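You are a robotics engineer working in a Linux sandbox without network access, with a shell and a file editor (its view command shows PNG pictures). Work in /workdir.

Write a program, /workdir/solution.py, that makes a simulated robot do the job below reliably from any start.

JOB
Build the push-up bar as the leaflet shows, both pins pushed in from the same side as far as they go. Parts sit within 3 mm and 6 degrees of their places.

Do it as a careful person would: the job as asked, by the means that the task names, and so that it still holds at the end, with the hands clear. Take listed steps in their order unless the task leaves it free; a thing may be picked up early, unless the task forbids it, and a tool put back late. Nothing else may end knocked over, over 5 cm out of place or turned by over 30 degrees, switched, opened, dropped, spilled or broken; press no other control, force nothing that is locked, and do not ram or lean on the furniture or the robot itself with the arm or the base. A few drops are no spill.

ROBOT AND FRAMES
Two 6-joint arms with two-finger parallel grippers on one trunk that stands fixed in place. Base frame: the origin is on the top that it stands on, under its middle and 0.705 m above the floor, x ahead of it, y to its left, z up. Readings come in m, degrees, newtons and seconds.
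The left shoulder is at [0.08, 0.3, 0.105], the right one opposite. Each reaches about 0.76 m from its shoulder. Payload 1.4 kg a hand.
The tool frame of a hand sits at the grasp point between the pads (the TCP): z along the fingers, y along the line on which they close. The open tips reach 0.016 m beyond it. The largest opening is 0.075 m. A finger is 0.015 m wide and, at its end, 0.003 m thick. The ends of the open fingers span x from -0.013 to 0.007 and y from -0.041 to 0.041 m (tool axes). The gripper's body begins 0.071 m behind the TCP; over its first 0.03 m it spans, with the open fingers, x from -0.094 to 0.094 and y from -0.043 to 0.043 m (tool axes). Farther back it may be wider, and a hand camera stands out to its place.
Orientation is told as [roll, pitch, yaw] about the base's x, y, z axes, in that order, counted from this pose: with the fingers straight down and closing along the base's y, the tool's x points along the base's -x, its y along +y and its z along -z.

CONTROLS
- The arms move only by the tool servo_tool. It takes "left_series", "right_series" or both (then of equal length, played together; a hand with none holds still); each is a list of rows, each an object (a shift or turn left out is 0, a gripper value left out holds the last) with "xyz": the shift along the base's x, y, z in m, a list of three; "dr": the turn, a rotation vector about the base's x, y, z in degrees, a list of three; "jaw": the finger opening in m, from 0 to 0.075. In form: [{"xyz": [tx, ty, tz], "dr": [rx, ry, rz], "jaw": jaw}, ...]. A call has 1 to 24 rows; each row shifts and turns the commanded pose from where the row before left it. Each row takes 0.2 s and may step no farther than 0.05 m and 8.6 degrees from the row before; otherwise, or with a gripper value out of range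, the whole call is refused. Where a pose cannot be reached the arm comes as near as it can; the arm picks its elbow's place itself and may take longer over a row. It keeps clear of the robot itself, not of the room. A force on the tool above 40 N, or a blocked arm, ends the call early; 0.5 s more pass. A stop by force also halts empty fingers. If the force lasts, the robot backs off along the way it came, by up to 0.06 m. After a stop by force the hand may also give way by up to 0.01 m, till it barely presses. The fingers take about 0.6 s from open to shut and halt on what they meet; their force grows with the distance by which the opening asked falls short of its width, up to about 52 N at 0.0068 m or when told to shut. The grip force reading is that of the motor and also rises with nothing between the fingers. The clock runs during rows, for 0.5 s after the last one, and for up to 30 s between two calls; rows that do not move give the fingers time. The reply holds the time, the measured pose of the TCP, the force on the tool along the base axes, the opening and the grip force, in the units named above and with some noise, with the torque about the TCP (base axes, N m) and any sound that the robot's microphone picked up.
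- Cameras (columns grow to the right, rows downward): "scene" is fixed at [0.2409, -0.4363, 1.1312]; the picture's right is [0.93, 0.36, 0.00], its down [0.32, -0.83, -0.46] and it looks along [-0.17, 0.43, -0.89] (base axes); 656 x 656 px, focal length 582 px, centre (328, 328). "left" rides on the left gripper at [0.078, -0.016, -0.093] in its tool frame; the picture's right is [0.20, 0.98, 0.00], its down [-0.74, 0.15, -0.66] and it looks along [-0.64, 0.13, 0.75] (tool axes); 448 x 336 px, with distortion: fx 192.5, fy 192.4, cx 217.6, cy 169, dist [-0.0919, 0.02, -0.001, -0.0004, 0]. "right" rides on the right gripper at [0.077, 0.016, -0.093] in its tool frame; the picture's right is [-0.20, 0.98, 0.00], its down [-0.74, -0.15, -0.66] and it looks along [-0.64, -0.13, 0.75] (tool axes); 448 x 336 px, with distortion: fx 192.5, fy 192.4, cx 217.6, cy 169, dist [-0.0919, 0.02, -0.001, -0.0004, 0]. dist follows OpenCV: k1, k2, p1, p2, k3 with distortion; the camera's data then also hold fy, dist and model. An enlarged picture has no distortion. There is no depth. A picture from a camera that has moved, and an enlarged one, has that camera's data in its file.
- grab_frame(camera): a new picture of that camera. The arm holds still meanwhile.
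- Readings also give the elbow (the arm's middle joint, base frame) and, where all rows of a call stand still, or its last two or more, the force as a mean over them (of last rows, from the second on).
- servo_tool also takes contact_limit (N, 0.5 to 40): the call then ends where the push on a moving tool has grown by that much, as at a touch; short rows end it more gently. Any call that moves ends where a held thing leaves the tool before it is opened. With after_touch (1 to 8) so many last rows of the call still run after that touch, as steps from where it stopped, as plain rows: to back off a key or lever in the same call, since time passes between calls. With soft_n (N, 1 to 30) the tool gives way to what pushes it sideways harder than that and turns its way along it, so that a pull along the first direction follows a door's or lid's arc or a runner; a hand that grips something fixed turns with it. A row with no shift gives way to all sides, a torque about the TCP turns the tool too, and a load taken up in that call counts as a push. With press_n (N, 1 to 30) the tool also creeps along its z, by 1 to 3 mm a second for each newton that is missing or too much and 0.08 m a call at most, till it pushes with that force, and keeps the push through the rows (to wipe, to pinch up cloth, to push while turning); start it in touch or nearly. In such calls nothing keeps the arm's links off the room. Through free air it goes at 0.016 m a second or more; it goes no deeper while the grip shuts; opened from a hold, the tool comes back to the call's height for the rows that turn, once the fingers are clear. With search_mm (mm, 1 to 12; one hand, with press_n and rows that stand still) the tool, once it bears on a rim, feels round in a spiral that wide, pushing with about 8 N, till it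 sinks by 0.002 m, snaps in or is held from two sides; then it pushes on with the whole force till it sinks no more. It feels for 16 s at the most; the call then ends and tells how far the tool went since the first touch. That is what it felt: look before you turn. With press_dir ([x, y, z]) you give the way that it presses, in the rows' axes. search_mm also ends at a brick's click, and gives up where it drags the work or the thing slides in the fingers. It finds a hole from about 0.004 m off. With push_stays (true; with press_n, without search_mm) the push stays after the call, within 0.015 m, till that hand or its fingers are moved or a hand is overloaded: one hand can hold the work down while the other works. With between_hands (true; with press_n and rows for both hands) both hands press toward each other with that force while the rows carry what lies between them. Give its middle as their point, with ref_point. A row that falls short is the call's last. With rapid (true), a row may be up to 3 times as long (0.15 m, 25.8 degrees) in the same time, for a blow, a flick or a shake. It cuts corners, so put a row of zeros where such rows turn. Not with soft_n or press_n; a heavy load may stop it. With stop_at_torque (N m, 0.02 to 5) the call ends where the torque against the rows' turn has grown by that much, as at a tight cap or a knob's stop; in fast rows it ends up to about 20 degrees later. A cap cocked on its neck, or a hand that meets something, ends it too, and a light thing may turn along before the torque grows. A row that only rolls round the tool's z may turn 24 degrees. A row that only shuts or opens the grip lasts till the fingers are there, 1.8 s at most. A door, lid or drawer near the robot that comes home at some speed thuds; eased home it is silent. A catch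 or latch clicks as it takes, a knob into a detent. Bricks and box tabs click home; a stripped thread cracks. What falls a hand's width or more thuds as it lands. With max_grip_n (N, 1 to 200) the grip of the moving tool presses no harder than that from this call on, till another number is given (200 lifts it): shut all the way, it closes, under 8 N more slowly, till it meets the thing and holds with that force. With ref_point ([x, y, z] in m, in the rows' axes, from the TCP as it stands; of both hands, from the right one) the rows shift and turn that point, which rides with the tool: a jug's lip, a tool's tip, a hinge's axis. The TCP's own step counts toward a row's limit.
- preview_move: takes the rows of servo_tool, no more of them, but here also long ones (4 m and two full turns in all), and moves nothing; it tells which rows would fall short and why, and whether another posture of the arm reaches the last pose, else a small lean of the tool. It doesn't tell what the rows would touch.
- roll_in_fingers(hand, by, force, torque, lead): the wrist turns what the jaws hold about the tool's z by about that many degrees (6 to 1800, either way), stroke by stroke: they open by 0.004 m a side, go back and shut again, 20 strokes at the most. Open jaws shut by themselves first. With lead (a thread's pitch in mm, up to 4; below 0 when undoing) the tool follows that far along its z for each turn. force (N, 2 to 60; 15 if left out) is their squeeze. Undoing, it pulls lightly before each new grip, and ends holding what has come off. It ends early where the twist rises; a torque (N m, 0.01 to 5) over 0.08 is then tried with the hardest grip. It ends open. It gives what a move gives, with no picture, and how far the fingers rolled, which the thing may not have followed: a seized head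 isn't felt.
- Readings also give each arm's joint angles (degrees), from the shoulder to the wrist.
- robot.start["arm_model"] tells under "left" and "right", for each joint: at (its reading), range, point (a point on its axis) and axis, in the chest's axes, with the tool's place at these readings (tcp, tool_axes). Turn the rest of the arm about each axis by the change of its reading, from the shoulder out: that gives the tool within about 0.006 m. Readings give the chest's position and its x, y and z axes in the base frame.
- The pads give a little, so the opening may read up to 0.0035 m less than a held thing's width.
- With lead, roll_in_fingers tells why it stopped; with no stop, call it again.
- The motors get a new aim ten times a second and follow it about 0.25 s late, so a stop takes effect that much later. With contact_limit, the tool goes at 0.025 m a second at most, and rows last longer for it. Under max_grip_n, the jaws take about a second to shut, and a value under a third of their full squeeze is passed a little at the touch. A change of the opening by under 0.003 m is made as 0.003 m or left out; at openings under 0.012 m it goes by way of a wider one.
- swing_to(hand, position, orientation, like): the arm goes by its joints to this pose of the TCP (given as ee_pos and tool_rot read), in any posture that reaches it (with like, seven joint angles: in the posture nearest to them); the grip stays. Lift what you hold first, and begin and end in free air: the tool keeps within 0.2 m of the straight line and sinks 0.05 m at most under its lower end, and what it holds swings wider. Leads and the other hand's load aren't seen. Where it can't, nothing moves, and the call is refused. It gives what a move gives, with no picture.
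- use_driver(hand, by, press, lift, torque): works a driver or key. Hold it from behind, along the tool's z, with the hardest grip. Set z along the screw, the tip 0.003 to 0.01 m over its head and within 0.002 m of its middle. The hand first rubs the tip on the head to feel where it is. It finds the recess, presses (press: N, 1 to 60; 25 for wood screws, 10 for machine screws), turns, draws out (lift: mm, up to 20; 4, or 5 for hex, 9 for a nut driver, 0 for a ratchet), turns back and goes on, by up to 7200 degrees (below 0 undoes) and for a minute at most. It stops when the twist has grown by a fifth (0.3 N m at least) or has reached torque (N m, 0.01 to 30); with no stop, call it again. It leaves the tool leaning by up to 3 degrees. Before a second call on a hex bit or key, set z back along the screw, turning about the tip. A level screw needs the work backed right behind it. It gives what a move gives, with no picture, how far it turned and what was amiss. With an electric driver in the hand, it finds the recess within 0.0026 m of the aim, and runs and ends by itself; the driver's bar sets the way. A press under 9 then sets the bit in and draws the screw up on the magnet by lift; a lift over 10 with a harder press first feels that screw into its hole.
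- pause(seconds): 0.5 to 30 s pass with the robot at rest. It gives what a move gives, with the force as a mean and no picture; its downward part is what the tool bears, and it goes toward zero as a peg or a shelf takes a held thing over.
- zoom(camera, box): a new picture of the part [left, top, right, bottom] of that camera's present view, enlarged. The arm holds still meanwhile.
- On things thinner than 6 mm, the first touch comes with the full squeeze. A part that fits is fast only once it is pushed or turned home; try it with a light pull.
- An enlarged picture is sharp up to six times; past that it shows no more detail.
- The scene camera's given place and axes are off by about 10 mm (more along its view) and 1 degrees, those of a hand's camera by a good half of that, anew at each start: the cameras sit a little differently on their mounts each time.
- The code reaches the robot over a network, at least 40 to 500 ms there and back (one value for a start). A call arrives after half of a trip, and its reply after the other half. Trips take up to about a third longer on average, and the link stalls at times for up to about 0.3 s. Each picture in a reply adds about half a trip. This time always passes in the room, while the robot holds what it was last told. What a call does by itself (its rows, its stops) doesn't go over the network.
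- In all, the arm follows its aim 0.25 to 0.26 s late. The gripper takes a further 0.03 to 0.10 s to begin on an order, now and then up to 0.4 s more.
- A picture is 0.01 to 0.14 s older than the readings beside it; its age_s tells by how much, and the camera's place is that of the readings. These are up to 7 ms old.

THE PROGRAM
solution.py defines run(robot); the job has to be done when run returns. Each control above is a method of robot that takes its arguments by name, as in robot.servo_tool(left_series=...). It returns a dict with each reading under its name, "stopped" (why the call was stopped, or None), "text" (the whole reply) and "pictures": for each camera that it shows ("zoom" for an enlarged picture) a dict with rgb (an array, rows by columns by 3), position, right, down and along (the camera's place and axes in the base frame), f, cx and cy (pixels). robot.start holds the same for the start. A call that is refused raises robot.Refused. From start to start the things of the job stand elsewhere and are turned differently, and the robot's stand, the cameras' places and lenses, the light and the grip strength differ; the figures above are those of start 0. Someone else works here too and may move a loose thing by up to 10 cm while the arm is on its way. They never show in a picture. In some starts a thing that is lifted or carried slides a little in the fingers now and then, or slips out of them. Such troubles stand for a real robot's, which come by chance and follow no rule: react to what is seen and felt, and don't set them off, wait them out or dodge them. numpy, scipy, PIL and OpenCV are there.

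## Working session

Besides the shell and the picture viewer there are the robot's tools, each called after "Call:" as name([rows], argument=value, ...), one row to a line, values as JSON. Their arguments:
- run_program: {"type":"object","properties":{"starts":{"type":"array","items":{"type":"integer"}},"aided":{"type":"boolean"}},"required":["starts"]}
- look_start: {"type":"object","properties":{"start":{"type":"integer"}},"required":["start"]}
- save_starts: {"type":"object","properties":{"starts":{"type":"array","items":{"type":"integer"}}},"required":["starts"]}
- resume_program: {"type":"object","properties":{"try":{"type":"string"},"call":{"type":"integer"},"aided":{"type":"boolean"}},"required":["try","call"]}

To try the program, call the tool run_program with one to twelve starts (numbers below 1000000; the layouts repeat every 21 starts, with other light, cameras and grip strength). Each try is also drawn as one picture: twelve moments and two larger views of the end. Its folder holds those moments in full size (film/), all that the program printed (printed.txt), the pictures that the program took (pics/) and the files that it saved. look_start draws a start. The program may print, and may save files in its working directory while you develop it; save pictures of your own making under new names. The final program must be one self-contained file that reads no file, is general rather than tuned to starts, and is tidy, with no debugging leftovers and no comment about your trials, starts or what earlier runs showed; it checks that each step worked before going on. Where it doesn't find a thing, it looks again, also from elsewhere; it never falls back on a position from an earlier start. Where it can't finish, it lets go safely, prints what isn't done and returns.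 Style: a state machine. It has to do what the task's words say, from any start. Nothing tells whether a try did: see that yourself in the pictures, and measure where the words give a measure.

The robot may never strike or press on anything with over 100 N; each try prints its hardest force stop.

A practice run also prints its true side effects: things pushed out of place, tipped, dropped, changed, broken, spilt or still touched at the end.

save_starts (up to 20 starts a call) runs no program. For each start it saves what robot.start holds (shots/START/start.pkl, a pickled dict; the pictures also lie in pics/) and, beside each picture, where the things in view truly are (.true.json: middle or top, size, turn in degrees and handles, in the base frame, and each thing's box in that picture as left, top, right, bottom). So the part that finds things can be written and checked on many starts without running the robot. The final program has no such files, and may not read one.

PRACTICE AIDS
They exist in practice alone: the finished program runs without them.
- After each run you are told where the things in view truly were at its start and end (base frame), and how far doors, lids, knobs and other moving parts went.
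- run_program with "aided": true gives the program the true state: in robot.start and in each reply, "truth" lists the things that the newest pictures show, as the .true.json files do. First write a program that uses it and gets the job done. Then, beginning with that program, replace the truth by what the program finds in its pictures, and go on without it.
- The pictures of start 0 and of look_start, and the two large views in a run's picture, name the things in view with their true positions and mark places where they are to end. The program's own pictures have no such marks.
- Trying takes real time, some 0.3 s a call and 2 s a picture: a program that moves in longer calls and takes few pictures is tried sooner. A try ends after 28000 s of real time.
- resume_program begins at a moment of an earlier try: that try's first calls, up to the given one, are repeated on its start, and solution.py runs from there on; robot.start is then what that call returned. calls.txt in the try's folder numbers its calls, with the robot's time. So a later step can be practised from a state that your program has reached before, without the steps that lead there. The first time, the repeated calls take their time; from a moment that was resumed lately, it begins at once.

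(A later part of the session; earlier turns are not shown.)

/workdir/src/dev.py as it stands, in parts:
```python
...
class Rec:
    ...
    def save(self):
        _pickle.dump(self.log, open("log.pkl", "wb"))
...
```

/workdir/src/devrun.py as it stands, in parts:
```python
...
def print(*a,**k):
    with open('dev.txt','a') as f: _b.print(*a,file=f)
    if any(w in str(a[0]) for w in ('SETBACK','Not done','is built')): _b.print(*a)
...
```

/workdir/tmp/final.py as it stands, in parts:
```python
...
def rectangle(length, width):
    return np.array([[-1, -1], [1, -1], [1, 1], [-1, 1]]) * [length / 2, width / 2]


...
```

```bash
cd /workdir; head -c 3000 runs/030_start46/calls.txt; echo; grep -n "grab_frame" runs/030_start46/calls.txt | head -40; ls src; wc -l src/*
```

```text
1 2.7 s servo_tool
2 2.8 s zoom
3 7.0 s servo_tool
4 7.1 s zoom
5 10.0 s servo_tool
6 10.0 s zoom
7 14.7 s servo_tool
8 14.7 s zoom
9 14.8 s grab_frame
10 15.3 s grab_frame
11 17.0 s zoom
12 19.7 s zoom
13 20.3 s zoom
14 21.0 s zoom
15 21.5 s zoom
16 21.6 s zoom
17 21.8 s zoom
18 23.3 s servo_tool
19 29.5 s servo_tool
20 29.5 s zoom
21 29.6 s zoom
22 33.8 s servo_tool
23 33.9 s zoom
24 33.9 s zoom
25 36.6 s servo_tool
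26 36.7 s zoom
27 36.8 s zoom
28 39.5 s servo_tool
29 39.5 s zoom
30 41.7 s servo_tool
31 43.2 s servo_tool
32 45.4 s servo_tool
33 45.5 s zoom
34 45.6 s zoom
35 51.8 s servo_tool
36 54.1 s servo_tool
37 54.2 s zoom
38 54.2 s zoom
39 57.2 s servo_tool
40 57.2 s zoom
41 59.5 s servo_tool
42 59.5 s zoom
43 61.4 s servo_tool
44 61.4 s zoom
45 63.0 s servo_tool
46 64.0 s servo_tool
47 66.6 s servo_tool
48 66.6 s zoom
49 66.7 s zoom
50 68.7 s servo_tool
51 74.1 s servo_tool
52 74.2 s zoom
53 74.3 s zoom
54 76.8 s servo_tool
55 76.8 s zoom
56 76.9 s zoom
57 80.0 s servo_tool
58 80.0 s zoom
59 80.1 s zoom
60 82.4 s servo_tool
61 83.4 s servo_tool
62 85.6 s servo_tool
63 85.6 s zoom
64 85.7 s zoom
65 90.6 s servo_tool
66 90.6 s zoom
67 90.7 s zoom
68 93.0 s servo_tool
69 93.0 s zoom
70 95.0 s servo_tool
71 96.8 s servo_tool
72 96.9 s zoom
73 98.8 s servo_tool
74 98.9 s zoom
75 101.1 s servo_tool
76 101.2 s zoom
77 102.8 s servo_tool
78 103.8 s servo_tool
79 106.8 s servo_tool
80 106.8 s zoom
81 106.9 s zoom
82 108.9 s servo_tool
83 113.7 s servo_tool
84 113.8 s zoom
85 113.9 s zoom
86 116.5 s servo_tool
87 116.6 s zoom
88 116.7 s zoom
89 119.2 s servo_tool
90 119.3 s zoom
91 119.4 s zoom
92 121.6 s servo_tool
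93 123.0 s servo_tool
94 125.2 s servo_tool
95 125.3 s zoom
96 125.4 s zoom
97 130.5 s servo_tool
98 130.6 s zoom
99 130.7 s zoom
100 134.2 s servo_tool
101 134.2 s zoom
102 134.3 s zoom
103 137.3 s servo_tool
104 139.1 s servo_tool
105 139.1 s zoom
106 139.2 s zoom
107 142.4 s servo_tool
108 142.4 s zoom
109 142.5 s zoom
110 146.0 s servo_tool
111 146.1 s zoom
112 146.2 s zoom
113 148.8 s servo_tool
114 148.8 s zoom
115 148.9 s zoom
116 150.6 s servo_tool
117 150.7 s zoom
118 150.8 s zoom
119 153.0 s servo_tool
120 153.9 s servo_tool
121 156.3 s servo_tool
122 156.4 s zoom
123 156.5 s zoom
124 162.2 s servo_tool
125 167.2 s servo_tool
126 167.3 s zoom
127 167.4 s zoom
128 169.8 s servo_tool
129 169.8 s zoom
130 169.9 s zoom
131 172.7 s servo_tool
132 172.7 s zoom
133 172.8 s zoom
134 175.3 s servo_tool
135 176.2 s servo_tool
136 178.4 s servo_tool
137 178.5 s zoom
138 178.6 s zoom
139 185.3 s servo_tool
140 186.2 s servo_tool
141 186.3 s zoom
142 186.4 s zoom
143 189.2 s servo_tool
144 189.3 s zoom
145 189.4 s zoom
146 192.6 s servo_tool
147 193.8 s servo_tool
148 194.7 s servo_tool
149 197.1 s servo_tool
150 197.2 s zoom
151 197.2 s zoom
152 204.5 s servo_tool
153 204.6 s zoom
154 207.7 s servo_tool
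155 207.7 s zoom
156 211.2 s servo_tool
157 211.3 s zoom
158 214.3 s servo_tool
159 215.3 s servo_tool
160 217.4 s servo_tool
161 217.5 
9:9 14.8 s grab_frame
10:10 15.3 s grab_frame
273:273 402.4 s grab_frame
347:347 537.8 s grab_frame
arm.py
dev.py
devrun.py
e4.py
e5.py
find.py
head.py
job.py
kin.py
kinds.py
plan.py
shapes.py
vis.py
world.py
x1.py
x2.py
x3.py
x4.py
x5.py
x6.py
   195 src/arm.py
    38 src/dev.py
   104 src/devrun.py
    34 src/e4.py
    29 src/e5.py
   129 src/find.py
    27 src/head.py
   639 src/job.py
   133 src/kin.py
   116 src/kinds.py
   249 src/plan.py
   298 src/shapes.py
   322 src/vis.py
   260 src/world.py
     8 src/x1.py
    12 src/x2.py
    18 src/x3.py
    23 src/x4.py
    40 src/x5.py
    19 src/x6.py
  2693 total
```

```bash
cd /workdir; cat src/job.py
```

```text
# ------------------------------------------------------------ state machine

class State(enum.Enum):
    WAKE = enum.auto()          # lift the hands and check how the cameras sit
    SURVEY = enum.auto()        # find everything, and note which seats are filled
    CHOOSE = enum.auto()        # take the leaflet's next step and plan a grasp
    FETCH = enum.auto()         # go to the part and grip it
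    LIFT = enum.auto()          # lift it, and see that it comes along
    CARRY = enum.auto()         # bring it before its seat, or over a spot to lay it on
    ENTER = enum.auto()         # line it up and start it into the seat
    PUSH = enum.auto()          # push it home
    LAY = enum.auto()           # lay it down, to grip it anew
    RELEASE = enum.auto()       # let go
    PRESS = enum.auto()         # press a pin's head home with the fingertips
    CHECK = enum.auto()         # draw the hand back, and see that the part stays
    INSPECT = enum.auto()       # with the hands clear, check the whole work
    RECOVER = enum.auto()       # back out after a setback
    GIVE_UP = enum.auto()       # put down what is held and tell what is not done
    DONE = enum.auto()


MOST_SETBACKS, MOST_DETOURS = 30, 16
WORK_AREA = corners(np.linspace(0.12, 0.55, 8), np.linspace(-0.22, 0.38, 10), (0.01, 0.1))
SEARCH_AREAS = corners((0.1, 0.28, 0.46), (-0.24, -0.06, 0.12, 0.3), [0.0])
PARKING = {"left": [[-bearing, -15, 90, 70, 90, 0] for bearing in (50, 70)],
           "right": [[-bearing, *rest, 90, 0] for bearing in (60, 45, 85)
                     for rest in ([0, 90, 70], [30, 65, 55])]}


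def leaflet(world):
    """The seats, in the order in which the leaflet fills them."""
    upright, _, bar, pin, _ = (part.kind for part in world.parts)
    sockets = {name: Body("socket", socket_shape(), parent=Body("end", None, pose(x * EX), world.sole))
               for name, x in (("first", -SOCKET_X), ("second", SOCKET_X))}
    forks = Body("forks", parent=Body("middle", None, pose(HOLE_Z * EZ), world.sole))
    return [*(Seat(name + " upright", upright, socket, TENON, 0.01, marks=[socket])
              for name, socket in sockets.items()),
            Seat("grip bar", bar, forks, UPRIGHT_TOP - HOLE_Z + BAR_RADIUS, SOCKET_X, marks=[*sockets.values()]),
            *(Seat(name + " pin", pin, Body("hole", None, facing_y(-1, UPRIGHT_HALF, 0, HOLE_Z), socket),
                   PIN_SHAFT, snug=0.001, marks=[socket, forks]) for name, socket in sockets.items())]


class Job:
    def __init__(self, robot):
        self.robot, self.world = robot, World(robot)
        self.arm, self.helper = self.world.arms["left"], self.world.arms["right"]
        self.seats = leaflet(self.world)
        self.pin_seats = self.seats[-2:]
        self.keep_out = []          # room that belongs to other things
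        self.lookers = [self.arm]   # the arms whose cameras are on the work
        self.part = self.grasp = self.target = None
        self.play = IN_FINGERS      # how far the held part may be from where it is believed to be
        self.way_out = None         # a tool pose to which the arm can back out in a straight line
        self.lifted = None          # the joint angles at which the held part has come clear of its place
        self.retried = False        # whether its target has had a second try since it was chosen
        self.setbacks, self.detours = [], 0

    def run(self, state=State.WAKE):
        while state is not State.DONE:
            try:
                state = self.step(state)
            except (Setback, self.robot.Refused, ValueError) as trouble:
                self.setbacks.append(trouble)
                weight = sum(getattr(setback, "weight", 1) for setback in self.setbacks)
                state = State.RECOVER if weight <= MOST_SETBACKS else State.GIVE_UP

    def step(self, state):
        return getattr(self, state.name.lower())()

    # ---- moving

    def holding(self):
        return self.part is not None and self.part.parent is self.arm.hold

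    def mate(self, arm):
        return self.helper if arm is self.arm else self.arm

    def grips(self):
        """Whether the fingers stand as far apart as the part is wide."""
        return abs(self.arm.width - self.grasp.width) < min(0.007, 0.6 * self.grasp.width)

    def planner(self, arm, leave_out=None, mate=None):
        """A planner for an arm. The other arm's bodies may be given as they are going to stand."""
        things = [thing for thing in self.world.things() if thing is not leave_out and thing.parent is not arm.hold]
        feet = [self.arm.links[0], self.helper.links[0]]
        return Planner(arm, [self.world.stand, *feet, *things, *self.keep_out], mate or self.mate(arm).bodies)

    def travel(self, arm, goal):
        """Takes an arm through free air to a tool pose or to joint angles."""
        q = goal if goal.ndim == 1 else arm.joints_for(goal)
        if joint_margin(q) < 1:
            raise Setback("the %s arm cannot reach there" % arm.hand)
        load = apply(inv(arm.tool.pose), self.part.cloud()) if self.holding() and arm is self.arm else ()
        arm.swing(self.planner(arm).route(q, arm.width, load))

    def parking(self, arm):
        """The outward posture in which an arm hides least of the work from the scene camera."""
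        return min(np.array(PARKING[arm.hand], float),
                   key=lambda q: Solids(arm.ghost(q)).hide(self.world.eye, WORK_AREA).sum())

    def park(self, arm):
        """An arm that holds a part goes back over the place where that lay."""
        goal = self.lifted if arm is self.arm and self.holding() else self.parking(arm)
        if np.abs(goal - arm.q).max() > 5:
            self.travel(arm, goal)
        self.lookers = [self.arm]

    def clear_hands(self):
        """Parks both arms, in the other order if one stands in the other's way."""
        with contextlib.suppress(Setback):
            self.park(self.helper)
        self.park(self.arm)
        self.park(self.helper)

    def bring(self, distance, speed=0.06, aside=(0, 0)):
        """Takes the held part in a straight line to that distance from its target."""
        self.arm.line(self.tool_at(self.target.back(distance, aside)), speed, free=distance > self.target.depth)

    def tool_at(self, where):
        """The tool pose that puts the held part at a pose."""
        return where @ inv(self.part.pose) @ self.arm.tool.pose

    def held_grasps(self):
        """The grasp as it is seen to be and, while that differs little, as it was meant to be."""
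        grasps = [replace(self.grasp, pose=inv(self.part.pose) @ self.arm.tool.pose, cost=0.0)]
        if np.less(gap(self.arm.hold.local, np.eye(4)), (0.01, 6)).all():
            grasps.append(replace(self.grasp, pose=inv(self.part.local), cost=0.5))
        return grasps

    def hover(self, target):
        """Takes the held part through free air to just before a target."""
        twins = (self.planner(self.arm).put(target, grasp)[1] for grasp in self.held_grasps())
        twin = next((twin for twin in twins if twin is not None), None)
        if twin is None:
            raise Setback("the place for the %s is out of reach" % self.part.name)
        self.part.local = self.part.local @ inv(twin)
        goal, self.way_out = self.tool_at(target.back(target.depth + HOVER)), None
        self.travel(self.arm, goal)
        self.target, self.way_out = target, goal

    def open_hand(self):
        """Opens the fingers a little wider than the part, ready to draw back along them."""
        self.arm.grip(self.grasp.opening)
        self.way_out = self.arm.tool.pose @ pose(-stand_off(self.part.kind, self.grasp) * EZ)

    def let_go(self):
        self.arm.relax()
        self.open_hand()
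        self.part.place(self.part.pose)

    def fingertips_behind(self, distance):
        """The tool pose at which the shut fingertips are that far from the head of a pin that is home."""
        frame, axes = self.target.body.pose, self.arm.tool.pose[:3, :3]
        tool = pose(frame[:3, 3] - 0.013 * axes[:, 2], axes)
        tips = apply(inv(frame) @ tool, np.linspace(*finger_sections(1)[:2], 17).reshape(-1, 3))
        foremost = tips[np.hypot(*tips[:, :2].T) < PIN_RADIUS - 0.001, 2].min()
        return shifted(tool, (PIN_HEAD + distance - foremost) * frame[:3, 2])

    def back_out(self):
        goal, self.way_out = self.way_out, None
        if goal is not None:
            self.arm.line(goal, free=False, overrun=4)

    # ---- looking

    def expect(self, points, loose):
        """Looks at the work; whatever is loose has to be about where it is believed to be."""
        missing = self.world.look(self.lookers, points, loose)
        if any(body in loose or body is self.arm.tool for body in missing):
            raise Setback("not seen as expected: " + ", ".join(body.name for body in missing))

    def expect_part(self, seated=False):
        part = self.part
        loose = {part: VAGUE if part.vague else self.world.play(part)} | (self.marks() if seated else {})
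        part.misleads += part.vague
        self.expect(np.vstack([part.cloud(), around(part.pose[:3, 3], 0.04)]), loose)
        part.vague, part.misleads = False, 0

    def straighten(self, seat):
        """Takes a seat to be as it is when nothing strains it."""
        for mark in seat.marks:
            mark.local = np.eye(4)

    def marks(self):
        """The target's marks, set straight, with the leeway that they and the sole have."""
        self.straighten(self.target)
        return {mark: WOBBLY for mark in self.target.marks} | {self.world.sole: FLAT for _ in self.target.marks}

    def expect_grip(self):
        if not self.grips():
            raise Setback("the %s is not between the fingers" % self.part.name)

    def expect_held(self, points, play, marks):
        """The fingers centre what they hold, so a look that tells otherwise is not believed."""
        hold, before = self.arm.hold, self.arm.hold.local
        self.expect_grip()
        self.expect(np.vstack([self.part.cloud(), points]), {hold: play} | marks)
        if abs(hold.local[1, 3]) > 0.004:
            hold.local = before

    def sight(self):
        """Looks at the held part and at its target. Returns how the part stands to that."""
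        part, target = self.part, self.target
        mouth = apply(target.back(target.depth), np.vstack(part.shape.hulls))
        ends = apply(target.body.pose, corners((-target.span, target.span), [0], [0]))
        self.expect_held(np.vstack([mouth, *(around(end, 0.03) for end in ends)]), self.play, self.marks())
        if self.play is SLID:
            self.play = IN_FINGERS
        return target.offset(part)

    def take_bearings(self, arm, point, cost, tries=3):
        """Tries viewpoints for a point until the arm's camera has shown how its hand truly stands."""
        for view in itertools.islice(self.planner(arm).viewpoints(point, cost), tries):
            try:
                self.travel(arm, view)
            except Setback:
                arm.failures.append(forward(arm.hand, view))
                arm.rebase()
                continue
            if not self.world.look([arm], around(point, 0.12), {}) and arm.drift.q is not None:
                return True
        return False

    def side_view(self, seat, bodies):
        """The point before a seat's mouth, and what it costs a camera to see that from the side."""
        frame, solids = seat.body.pose, Solids(bodies)
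        points = apply(frame, np.outer(np.linspace(0.002, 0.05, 5), EZ))

        def cost(camera, _):
            sight = camera.pose[:3, 3] - frame[:3, 3]
            return (3 * abs(unit(sight) @ frame[:3, 2] - 0.5) + 4 * abs(unit(sight)[2] - 0.3)
                    + 4 * np.linalg.norm(sight) + 5 * solids.hide(camera, points).mean())

        return points[2], cost

    def watch(self):
        """Sets the helper's camera where it sees the mouth of the target from the side."""
        helper = self.helper
        bodies = [body for body in self.world.blockers() if body not in (*helper.bodies, self.part)]
        if self.take_bearings(helper, *self.side_view(self.target, bodies)):
            self.lookers = [self.arm, helper]
        else:
            self.park(helper)
        return helper in self.lookers

    def stages(self):
        """Yields places in free air beside the sole where the helper could see the held pin from the side."""
        arm, seat, sole, grasp = self.arm, self.target, self.world.sole.pose, self.held_grasps()[0]
        start = seat.back(seat.depth)
        for shift, swing, tilt in itertools.product((0.21, 0.13, 0.3, -0.13), (0, 25, -25), (0, 15, -15)):
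            where = pose(start[:3, 3] + shift * sole[:3, 0] + 0.02 * EZ, turn(EZ, swing) @ start[:3, :3])
            stage = Seat("stage", seat.kind, Body("stage", None, where @ spin(EX, tilt)))
            twin = self.planner(arm).put(stage, grasp)[1]
            if twin is not None:
                ghost = arm.ghost(arm.joints_for(stage.back(HOVER) @ twin @ grasp.pose, 1))
                views = self.planner(self.helper, self.part, ghost).viewpoints(*self.side_view(stage, ghost))
                if next(views, None) is not None:
                    yield stage

    def show_pin(self):
        """A pin's tilt in the fingers shows only from the side. Where the helper has no such view
        of the pin's seat, it is shown the pin elsewhere."""
        for stage in itertools.islice(self.stages(), 3):
            self.hover(stage)
            if self.watch():
                self.sight()
                self.play = STEADY
                break
        self.park(self.helper)

    def scene_searches(self, thing, leads, overview):
        """Pictures in which to seek a thing, each with the centre and radius of its area and its arm."""
        world, last = self.world, thing.pose[:3, 3] * [1, 1, 0]
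        for centre in leads:
            yield world.zoom(around(centre, 0.13) * [1, 1, 0.3]), centre, 0.07, None
        if thing in world.parts:
            yield world.zoom(around(last, 0.16) * [1, 1, 0.3]), last, 0.14, None
        else:
            yield overview, WORK_AREA.mean(0), 0.42, None

    def hand_searches(self, thing, leads, overview):
        """The like from the hands' cameras, also of what is hidden from the scene camera."""
        world, last = self.world, thing.pose[:3, 3] * [1, 1, 0]
        machine = Solids(world.blockers())
        hidden = [centre for centre in SEARCH_AREAS
                  if not overview.shows(around(centre, 0.04) * [1, 1, 0] + 0.03 * EZ, machine).all()]
        for centre in [*leads[:1], last, *sorted(hidden, key=lambda centre: np.linalg.norm(centre - last))][:6]:
            arm = world.arms["left" if centre[1] > 0 else "right"]
            self.park(self.mate(arm))
            self.take_bearings(arm, centre, lambda camera, _: gap(camera.pose, pose(centre + 0.35 * EZ))[0], 2)
            yield world.zoom(around(centre, 0.3) * [1, 1, 0], arm), centre, 0.15, arm
< truncated lines 294-324 >
... spread((6, 6, 10), 0.6)})
        if not self.keep_out:
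            self.map_table()
        loose = [part for part in world.parts if part.parent is not self.arm.hold]
        for part in [part for part in loose if part.misleads]:
            world.known.discard(part)
        doubtful = [part for part in loose if not world.confirm(part)]
        for part in sorted(doubtful, key=lambda part: part in world.known):
            if not world.confirm(part):
                self.seek(part, overview)
        world.at_first = world.at_first or overview
        for seat in self.seats:
            seat.part = next((part for part in loose if part.kind is seat.kind and seat.is_filled_by(part)), None)
            if seat.part:
                seat.take(seat.part)

    def map_table(self):
        """Turns the sole's x toward the tray, and leaves the room beyond the tray and
        behind the pole to other things."""
        sole, tray = self.world.sole, self.world.tray
        if sole.pose[:3, 0] @ (tray.pose - sole.pose)[:3, 3] < 0:
            sole.local = sole.local @ spin(EZ, 180)
        beyond = Shape().solid(corners((0.17, 0.6), (0.0, 0.6), (0, 0.22)))
        beyond.solid(corners((0.03, 0.6), (0.2, 0.6), (0, 0.2)))
        behind = Shape().solid(corners((-0.6, -0.05), (-0.25, 0.2), (0, 0.3)))
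        self.keep_out = [Body("other things", beyond, tray.pose), Body("leaflet", behind)]

    # ---- planning

    def planners(self, part):
        """A planner for each arm with the other one parked; first the arm that holds the part or is nearer."""
        arms = [self.arm, self.helper]
        if not self.holding():
            arms.sort(key=lambda arm: np.linalg.norm(arm_foot(arm.hand) - part.pose[:3, 3]))
        return [self.planner(arm, part, other.ghost(self.parking(other))) for arm, other in (arms, arms[::-1])]

    def places(self, kind, room):
        """Free places to lay a part on, the tray first, each as a list of spots at various turns.
        They lie between things that stand on the table, so there is table under them."""
        world = self.world
        standing = [world.sole.cloud(), world.tray.cloud(), np.array([arm_foot(hand) for hand in SIDE])]
        table = ConvexHull(np.vstack(standing)[:, :2]).equations
        grid = corners(np.arange(0.12, 0.6, 0.06), np.arange(-0.3, 0.4, 0.06), [0.0])
        grid = grid[(grid[:, :2] @ table[:, :2].T + table[:, 2]).max(1) < -0.02]
        grid = sorted(grid, key=lambda point: np.linalg.norm(point - world.sole.pose[:3, 3]))
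        hull = np.vstack(kind.shape.hulls)
        cloud = np.vstack([hull, (hull + hull.mean(0)) / 2])
        for point in [*apply(world.tray.pose, [(-0.03, -0.04, 0), (0.04, -0.04, 0)]), *grid]:
            body, spots = Body("spot", None, pose([*point[:2], world.ground(point[None])[0]])), []
            for resting, yaw in itertools.product(kind.restings[:kind.layings], range(0, 360, 30)):
                lying = spin(EZ, yaw) @ resting
                lying = shifted(lying, -apply(lying, hull).mean(0) * [1, 1, 0])
                points = apply(body.pose @ lying, cloud)
                if room.distance(points + 0.002 * EZ).min() > 0 and np.ptp(world.ground(points)) == 0:
                    spots.append(Seat("spot", kind, body, lying=lying))
            yield spots

    def plan(self, part, seat):
        """How to bring a part to a seat: straight, or by laying it down once or twice to grip it anew.
        With no seat given, how to lay it down."""
        planners, takes, gives, plans = self.planners(part), [], [], []
        may_detour = self.detours < MOST_DETOURS or not seat
        for planner in planners:
            if not self.holding():
                takes += planner.takes(part)
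            elif planner.arm is self.arm:
                takes += [Plan(1.0, planner, grasp, np.eye(4)) for grasp in self.held_grasps()]
            plans = best_first([*plans, seat and plan_to(seat, takes)])
            if may_detour and not (plans and plans[0].rating > FAIR):
                gives = seat and gives + planner.gives(seat)
                plans = best_first([*plans, plan_detour(self.places(part.kind, planner.room), takes, gives)])
            if plans and plans[0].rating > FAIR - DETOUR:
                break
        if may_detour and takes and gives and not plans:
            places = list(self.places(part.kind, planners[0].room))
            plans = best_first([plan_detour(places, takes, onward(places, planners, gives))])
        if not plans:
            raise Setback("no way to bring the %s to its place" % part.name, 11)
        return plans[0]

    def choose_side(self, pin):
        """Both pins go in from one side, the one where the hands have more room."""
        def face(side):
            for seat in self.pin_seats:
                seat.body.local = facing_y(side, UPRIGHT_HALF, 0, HOLE_Z)

        def ease(side):
            face(side)
            return min(max((plan.rating for planner in self.planners(pin) for plan in planner.gives(seat)),
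                           default=-9.0) for seat in self.pin_seats)

        face(-1 if ease(-1) > 0.1 else max((-1, 1), key=ease))

    # ---- states

    def wake(self):
        for arm in (self.arm, self.helper):
            arm.swing([arm.q + [0, -4, -6, -2, 0, 0], arm.q + [0, -14, -8, -4, 0, 0]])
            pictures = [self.world.zoom(arm.fingertips(), arm)]
            self.park(arm)
            pictures.append(self.world.zoom(arm.fingertips(), arm))
            self.world.aim_hand_camera(arm, pictures)
        self.world.aim_scene_camera()
        return State.SURVEY

    def survey(self):
        self.take_stock()
        return State.CHOOSE

    def choose(self):
        seat = next((seat for seat in self.seats if seat.part is None), None)
        if seat is None:
            return State.INSPECT
        if not self.holding():
            spare = [part for part in self.world.parts
                     if part.kind is seat.kind and all(part is not other.part for other in self.seats)]
            self.part = min(spare, key=lambda part: gap(part.pose, seat.back(0))[0])
        if seat is self.pin_seats[0] and not self.pin_seats[1].part and not seat.is_entered_by(self.part):
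            self.choose_side(self.part)
        try:
            plan = self.plan(self.part, seat if self.part.kind is seat.kind else None)
        except Setback:
            self.set_down()
            raise
        if plan.planner.arm is not self.arm:
            self.arm, self.helper = self.helper, self.arm
            self.park(self.helper)
        self.part.local = self.part.local @ plan.twin
        self.grasp, self.target, self.retried = plan.grasp, plan.target, False
        return State.CARRY if self.holding() else State.FETCH

    def fetch(self):
        """The plan is made anew when a look has told much that it did not reckon with."""
        arm, part, grasp = self.arm, self.part, self.grasp
        if abs(arm.width - grasp.opening) > 0.003:
            arm.grip(grasp.opening)
        if arm.drift.q is None:
            joints = inverse(arm.hand, part.pose @ grasp.pose)
            if not self.take_bearings(arm, part.pose[:3, 3], lambda _, q: np.linalg.norm(q - joints) / 100):
                raise Setback("the %s hand's camera shows nothing that is known" % arm.hand)
            return State.CHOOSE
        start, planned, vague = stand_off(part.kind, grasp), part.pose, part.vague
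        self.travel(arm, part.pose @ grasp.pose @ pose(-start * EZ))
        self.way_out = arm.tool.pose
        for back in (start - 0.012, 0.015, 0.0):
            self.expect_part()
            if vague and np.greater(gap(planned, part.pose), (0.008, 8)).any():
                self.back_out()
                return State.CHOOSE
            arm.line(part.pose @ grasp.pose @ pose(-back * EZ))
        arm.grip(0.0)
        self.expect_grip()
        entered = self.target.is_entered_by(part)
        arm.hold.local, part.parent, part.local = np.eye(4), arm.hold, inv(grasp.pose)
        part.local[1, 3] = 0.0      # the fingers centre it
        self.play, self.lifted = IN_FINGERS, None
        if not entered:
            return State.LIFT
        part.place(nearest_twin(part.kind, part.pose, self.target.back(0)), arm.hold)
        self.way_out = self.tool_at(self.target.back(self.target.depth + HOVER))
        self.lifted = arm.joints_for(self.way_out)
        return State.PUSH

    def lift(self):
        """A part that lags behind the fingers is set back, for it would drag its holder along."""
        arm, part, lay = self.arm, self.part, self.part.cloud()
        self.way_out = shifted(arm.tool.pose, LIFT * EZ)
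        self.back_out()
        sag = np.r_[0.012 * arm.hold.pose[2, :3], np.zeros(3)]
        self.expect_held(lay, IN_FINGERS + np.outer(sag, sag), {})
        if (arm.tool.pose - arm.hold.pose)[2, 3] > 0.014:
            rise = (part.cloud() - lay)[:, 2].min()
            arm.line(shifted(arm.tool.pose, -max(rise, 0.0) * EZ), free=False)
            raise Setback("the %s has slid in the fingers" % part.name)
        self.lifted = arm.joints_for(shifted(arm.tool.pose, 0.02 * EZ))
        return State.CARRY

    def carry(self):
        target = self.target
        self.hover(target)
        watched = (target in self.pin_seats or self.retried) and self.watch()
        if target in self.pin_seats and not watched:
            self.show_pin()
            self.hover(target)
        self.sight()
        return State.ENTER if target in self.seats else State.LAY

    def enter(self):
        """A joint that sticks makes the part veer as it goes in. The next try aims a little against that."""
        seat, aim, misses = self.target, np.zeros(2), 0
        for attempt in range(9):
            self.bring(seat.depth + 0.005, 0.04, aim)
            self.sight()
            if np.hypot(*(seat.misses(self.part)[:, :2] - aim).T).max() < 0.0012 + 0.0001 * attempt:
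                self.bring(seat.depth - 0.008, 0.04, 1.5 * aim)
                short, aside, _ = self.sight()
                if seat.is_entered_by(self.part) and (aside < 0.002 or short < seat.depth - 0.007):
                    return State.PUSH
                aim = np.clip(0.5 * aim - 0.4 * seat.misses(self.part)[:, :2].mean(0), -0.001, 0.001)
                misses += 1
            self.bring(seat.depth + 0.023, aside=aim)
            if misses == 3:
                break
        raise Setback("the %s does not go in" % seat.name)

    def push(self):
        """In short stages, and at the end a little past home, so that the part truly bears.
        A part that sticks near home is let go, to settle, be pressed or be gripped anew."""
        seat, past = self.target, 0.002
        short, enough = seat.offset(self.part)[0], 0.005 if seat in self.pin_seats else seat.snug
        while past < 0.007 and seat.is_entered_by(self.part):
            aim = short - 0.014 if short > 0.018 else -past
            self.straighten(seat)
            self.bring(aim, 0.04)
            before, short = short, self.sight()[0]
            if aim < 0 and short < enough:
                return State.RELEASE
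            if aim < 0 or before - short < 0.004:
                past += 0.0015
        if seat.is_entered_by(self.part) and short < seat.depth / 3:
            return State.RELEASE
        raise Setback("the %s does not go home" % seat.name)

    def lay(self):
        self.bring(0.008)
        self.sight()
        self.bring(-0.001, 0.03)
        self.detours += 1
        return State.RELEASE

    def release(self):
        self.let_go()
        return State.PRESS if self.target in self.pin_seats else State.CHECK

    def press(self):
        """A pin springs back a little as it is let go. Pressed and eased off slowly, it stays."""
        arm, pin, seat = self.arm, self.part, self.target
        pin.place(pin.pose, seat.body)
        arm.line(self.fingertips_behind(seat.offset(pin)[0] + 0.014), free=False)
        arm.grip(0.0)
        self.way_out = arm.tool.pose
        self.expect_part(seated=True)
        for past in (0.003, 0.005):
            for distance in (-past, 0.012):
                arm.line(self.fingertips_behind(distance), 0.02, free=False)
            seat.take(pin)
            self.expect_part(seated=True)
            if seat.offset(pin)[0] < seat.snug:
                break
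        self.open_hand()
        return State.CHECK

    def check(self):
        part, target = self.part, self.target
        self.back_out()
        target.take(part)
        self.expect_part(seated=True)
        if target in self.seats:
            if not target.is_filled_by(part):
                raise Setback("the %s is not home" % target.name)
            target.part = part
            target.take(part)
        self.park(self.helper)
        return State.CHOOSE

    def inspect(self):
        self.take_stock()
        if any(seat.part is None for seat in self.seats):
            raise Setback("a part has come loose")
        print("The push-up bar is built, with both pins pushed home from the same side.")
        return State.DONE

    def recover(self):
        """A part that is still held gets a second try before everything is looked over again."""
        arm, self.play = self.arm, SLID
        for each in (self.arm, self.helper):
            each.drift.unsettle()
            each.rebase()
        if self.holding() and (self.lifted is None or not self.grips()):
            self.part.place(self.part.pose)
            self.world.known.discard(self.part)
            if self.lifted is None:
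                self.open_hand()
        if arm.shut and not self.holding():
            arm.grip(self.grasp.opening)
        self.back_out()
        if self.holding() and not self.retried:
            self.retried = True
            return State.CARRY
        if self.grasp:
            arm.failures.append(self.tool_at(self.target.back(0)) if self.holding()
                                else self.part.pose @ self.grasp.pose)
        return State.SURVEY

    def give_up(self):
        for step in (self.recover, self.set_down, self.clear_hands):
            with contextlib.suppress(Setback, self.robot.Refused, ValueError):
                step()
        undone = ", ".join(seat.name for seat in self.seats if seat.part is None)
        print("Not done: %s (%s)." % (undone or "the last check", self.setbacks[-1]))
        return State.DONE

    def set_down(self):
        """Lays a held part on a free spot or, failing that, on whatever lies under it."""
        if self.holding():
            with contextlib.suppress(Setback):
                self.hover(self.plan(self.part, None).target)
            cloud = self.part.cloud()
            drop = (cloud[:, 2] - self.world.ground(cloud)).min()
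            self.arm.line(shifted(self.arm.tool.pose, -drop * EZ), free=False)
            self.let_go()
            self.back_out()


def run(robot):
    Job(robot).run()
```

```bash
cd /workdir; mkdir -p tmp/sb; cat > tmp/sheet.py <<'EOF'
import sys, glob, os
from PIL import Image, ImageDraw
def sheet(run, lo, hi, out, w=300, cols=6):
    fs=[f for f in sorted(glob.glob(f'runs/{run}/pics/*.png')) if lo<=int(os.path.basename(f).split('_')[0])<=hi]
    rows=(len(fs)+cols-1)//cols
    S=Image.new('RGB',(cols*w,rows*w),'black'); d=ImageDraw.Draw(S)
    for i,f in enumerate(fs):
        im=Image.open(f).convert('RGB'); im.thumbnail((w,w))
        x,y=(i%cols)*w,(i//cols)*w
        S.paste(im,(x,y)); d.rectangle([x,y,x+110,y+12],fill='black'); d.text((x+2,y),os.path.basename(f),fill='yellow')
    S.save(out); print(out,len(fs))
if __name__=='__main__':
    sheet(sys.argv[1],int(sys.argv[2]),int(sys.argv[3]),sys.argv[4])
EOF
python3 tmp/sheet.py 030_start46 280 313 tmp/sb/46.png
python3 tmp/sheet.py 030_start51 20 52 tmp/sb/51.png
python3 tmp/sheet.py 030_start55 220 252 tmp/sb/55a.png
python3 tmp/sheet.py 030_start55 340 372 tmp/sb/55b.png
python3 tmp/sheet.py 030_start53 235 265 tmp/sb/53a.png
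python3 tmp/sheet.py 030_start53 264 319 tmp/sb/53b.png
```

```text
tmp/sb/46.png 16
tmp/sb/51.png 13
tmp/sb/55a.png 13
tmp/sb/55b.png 16
tmp/sb/53a.png 13
tmp/sb/53b.png 32
```

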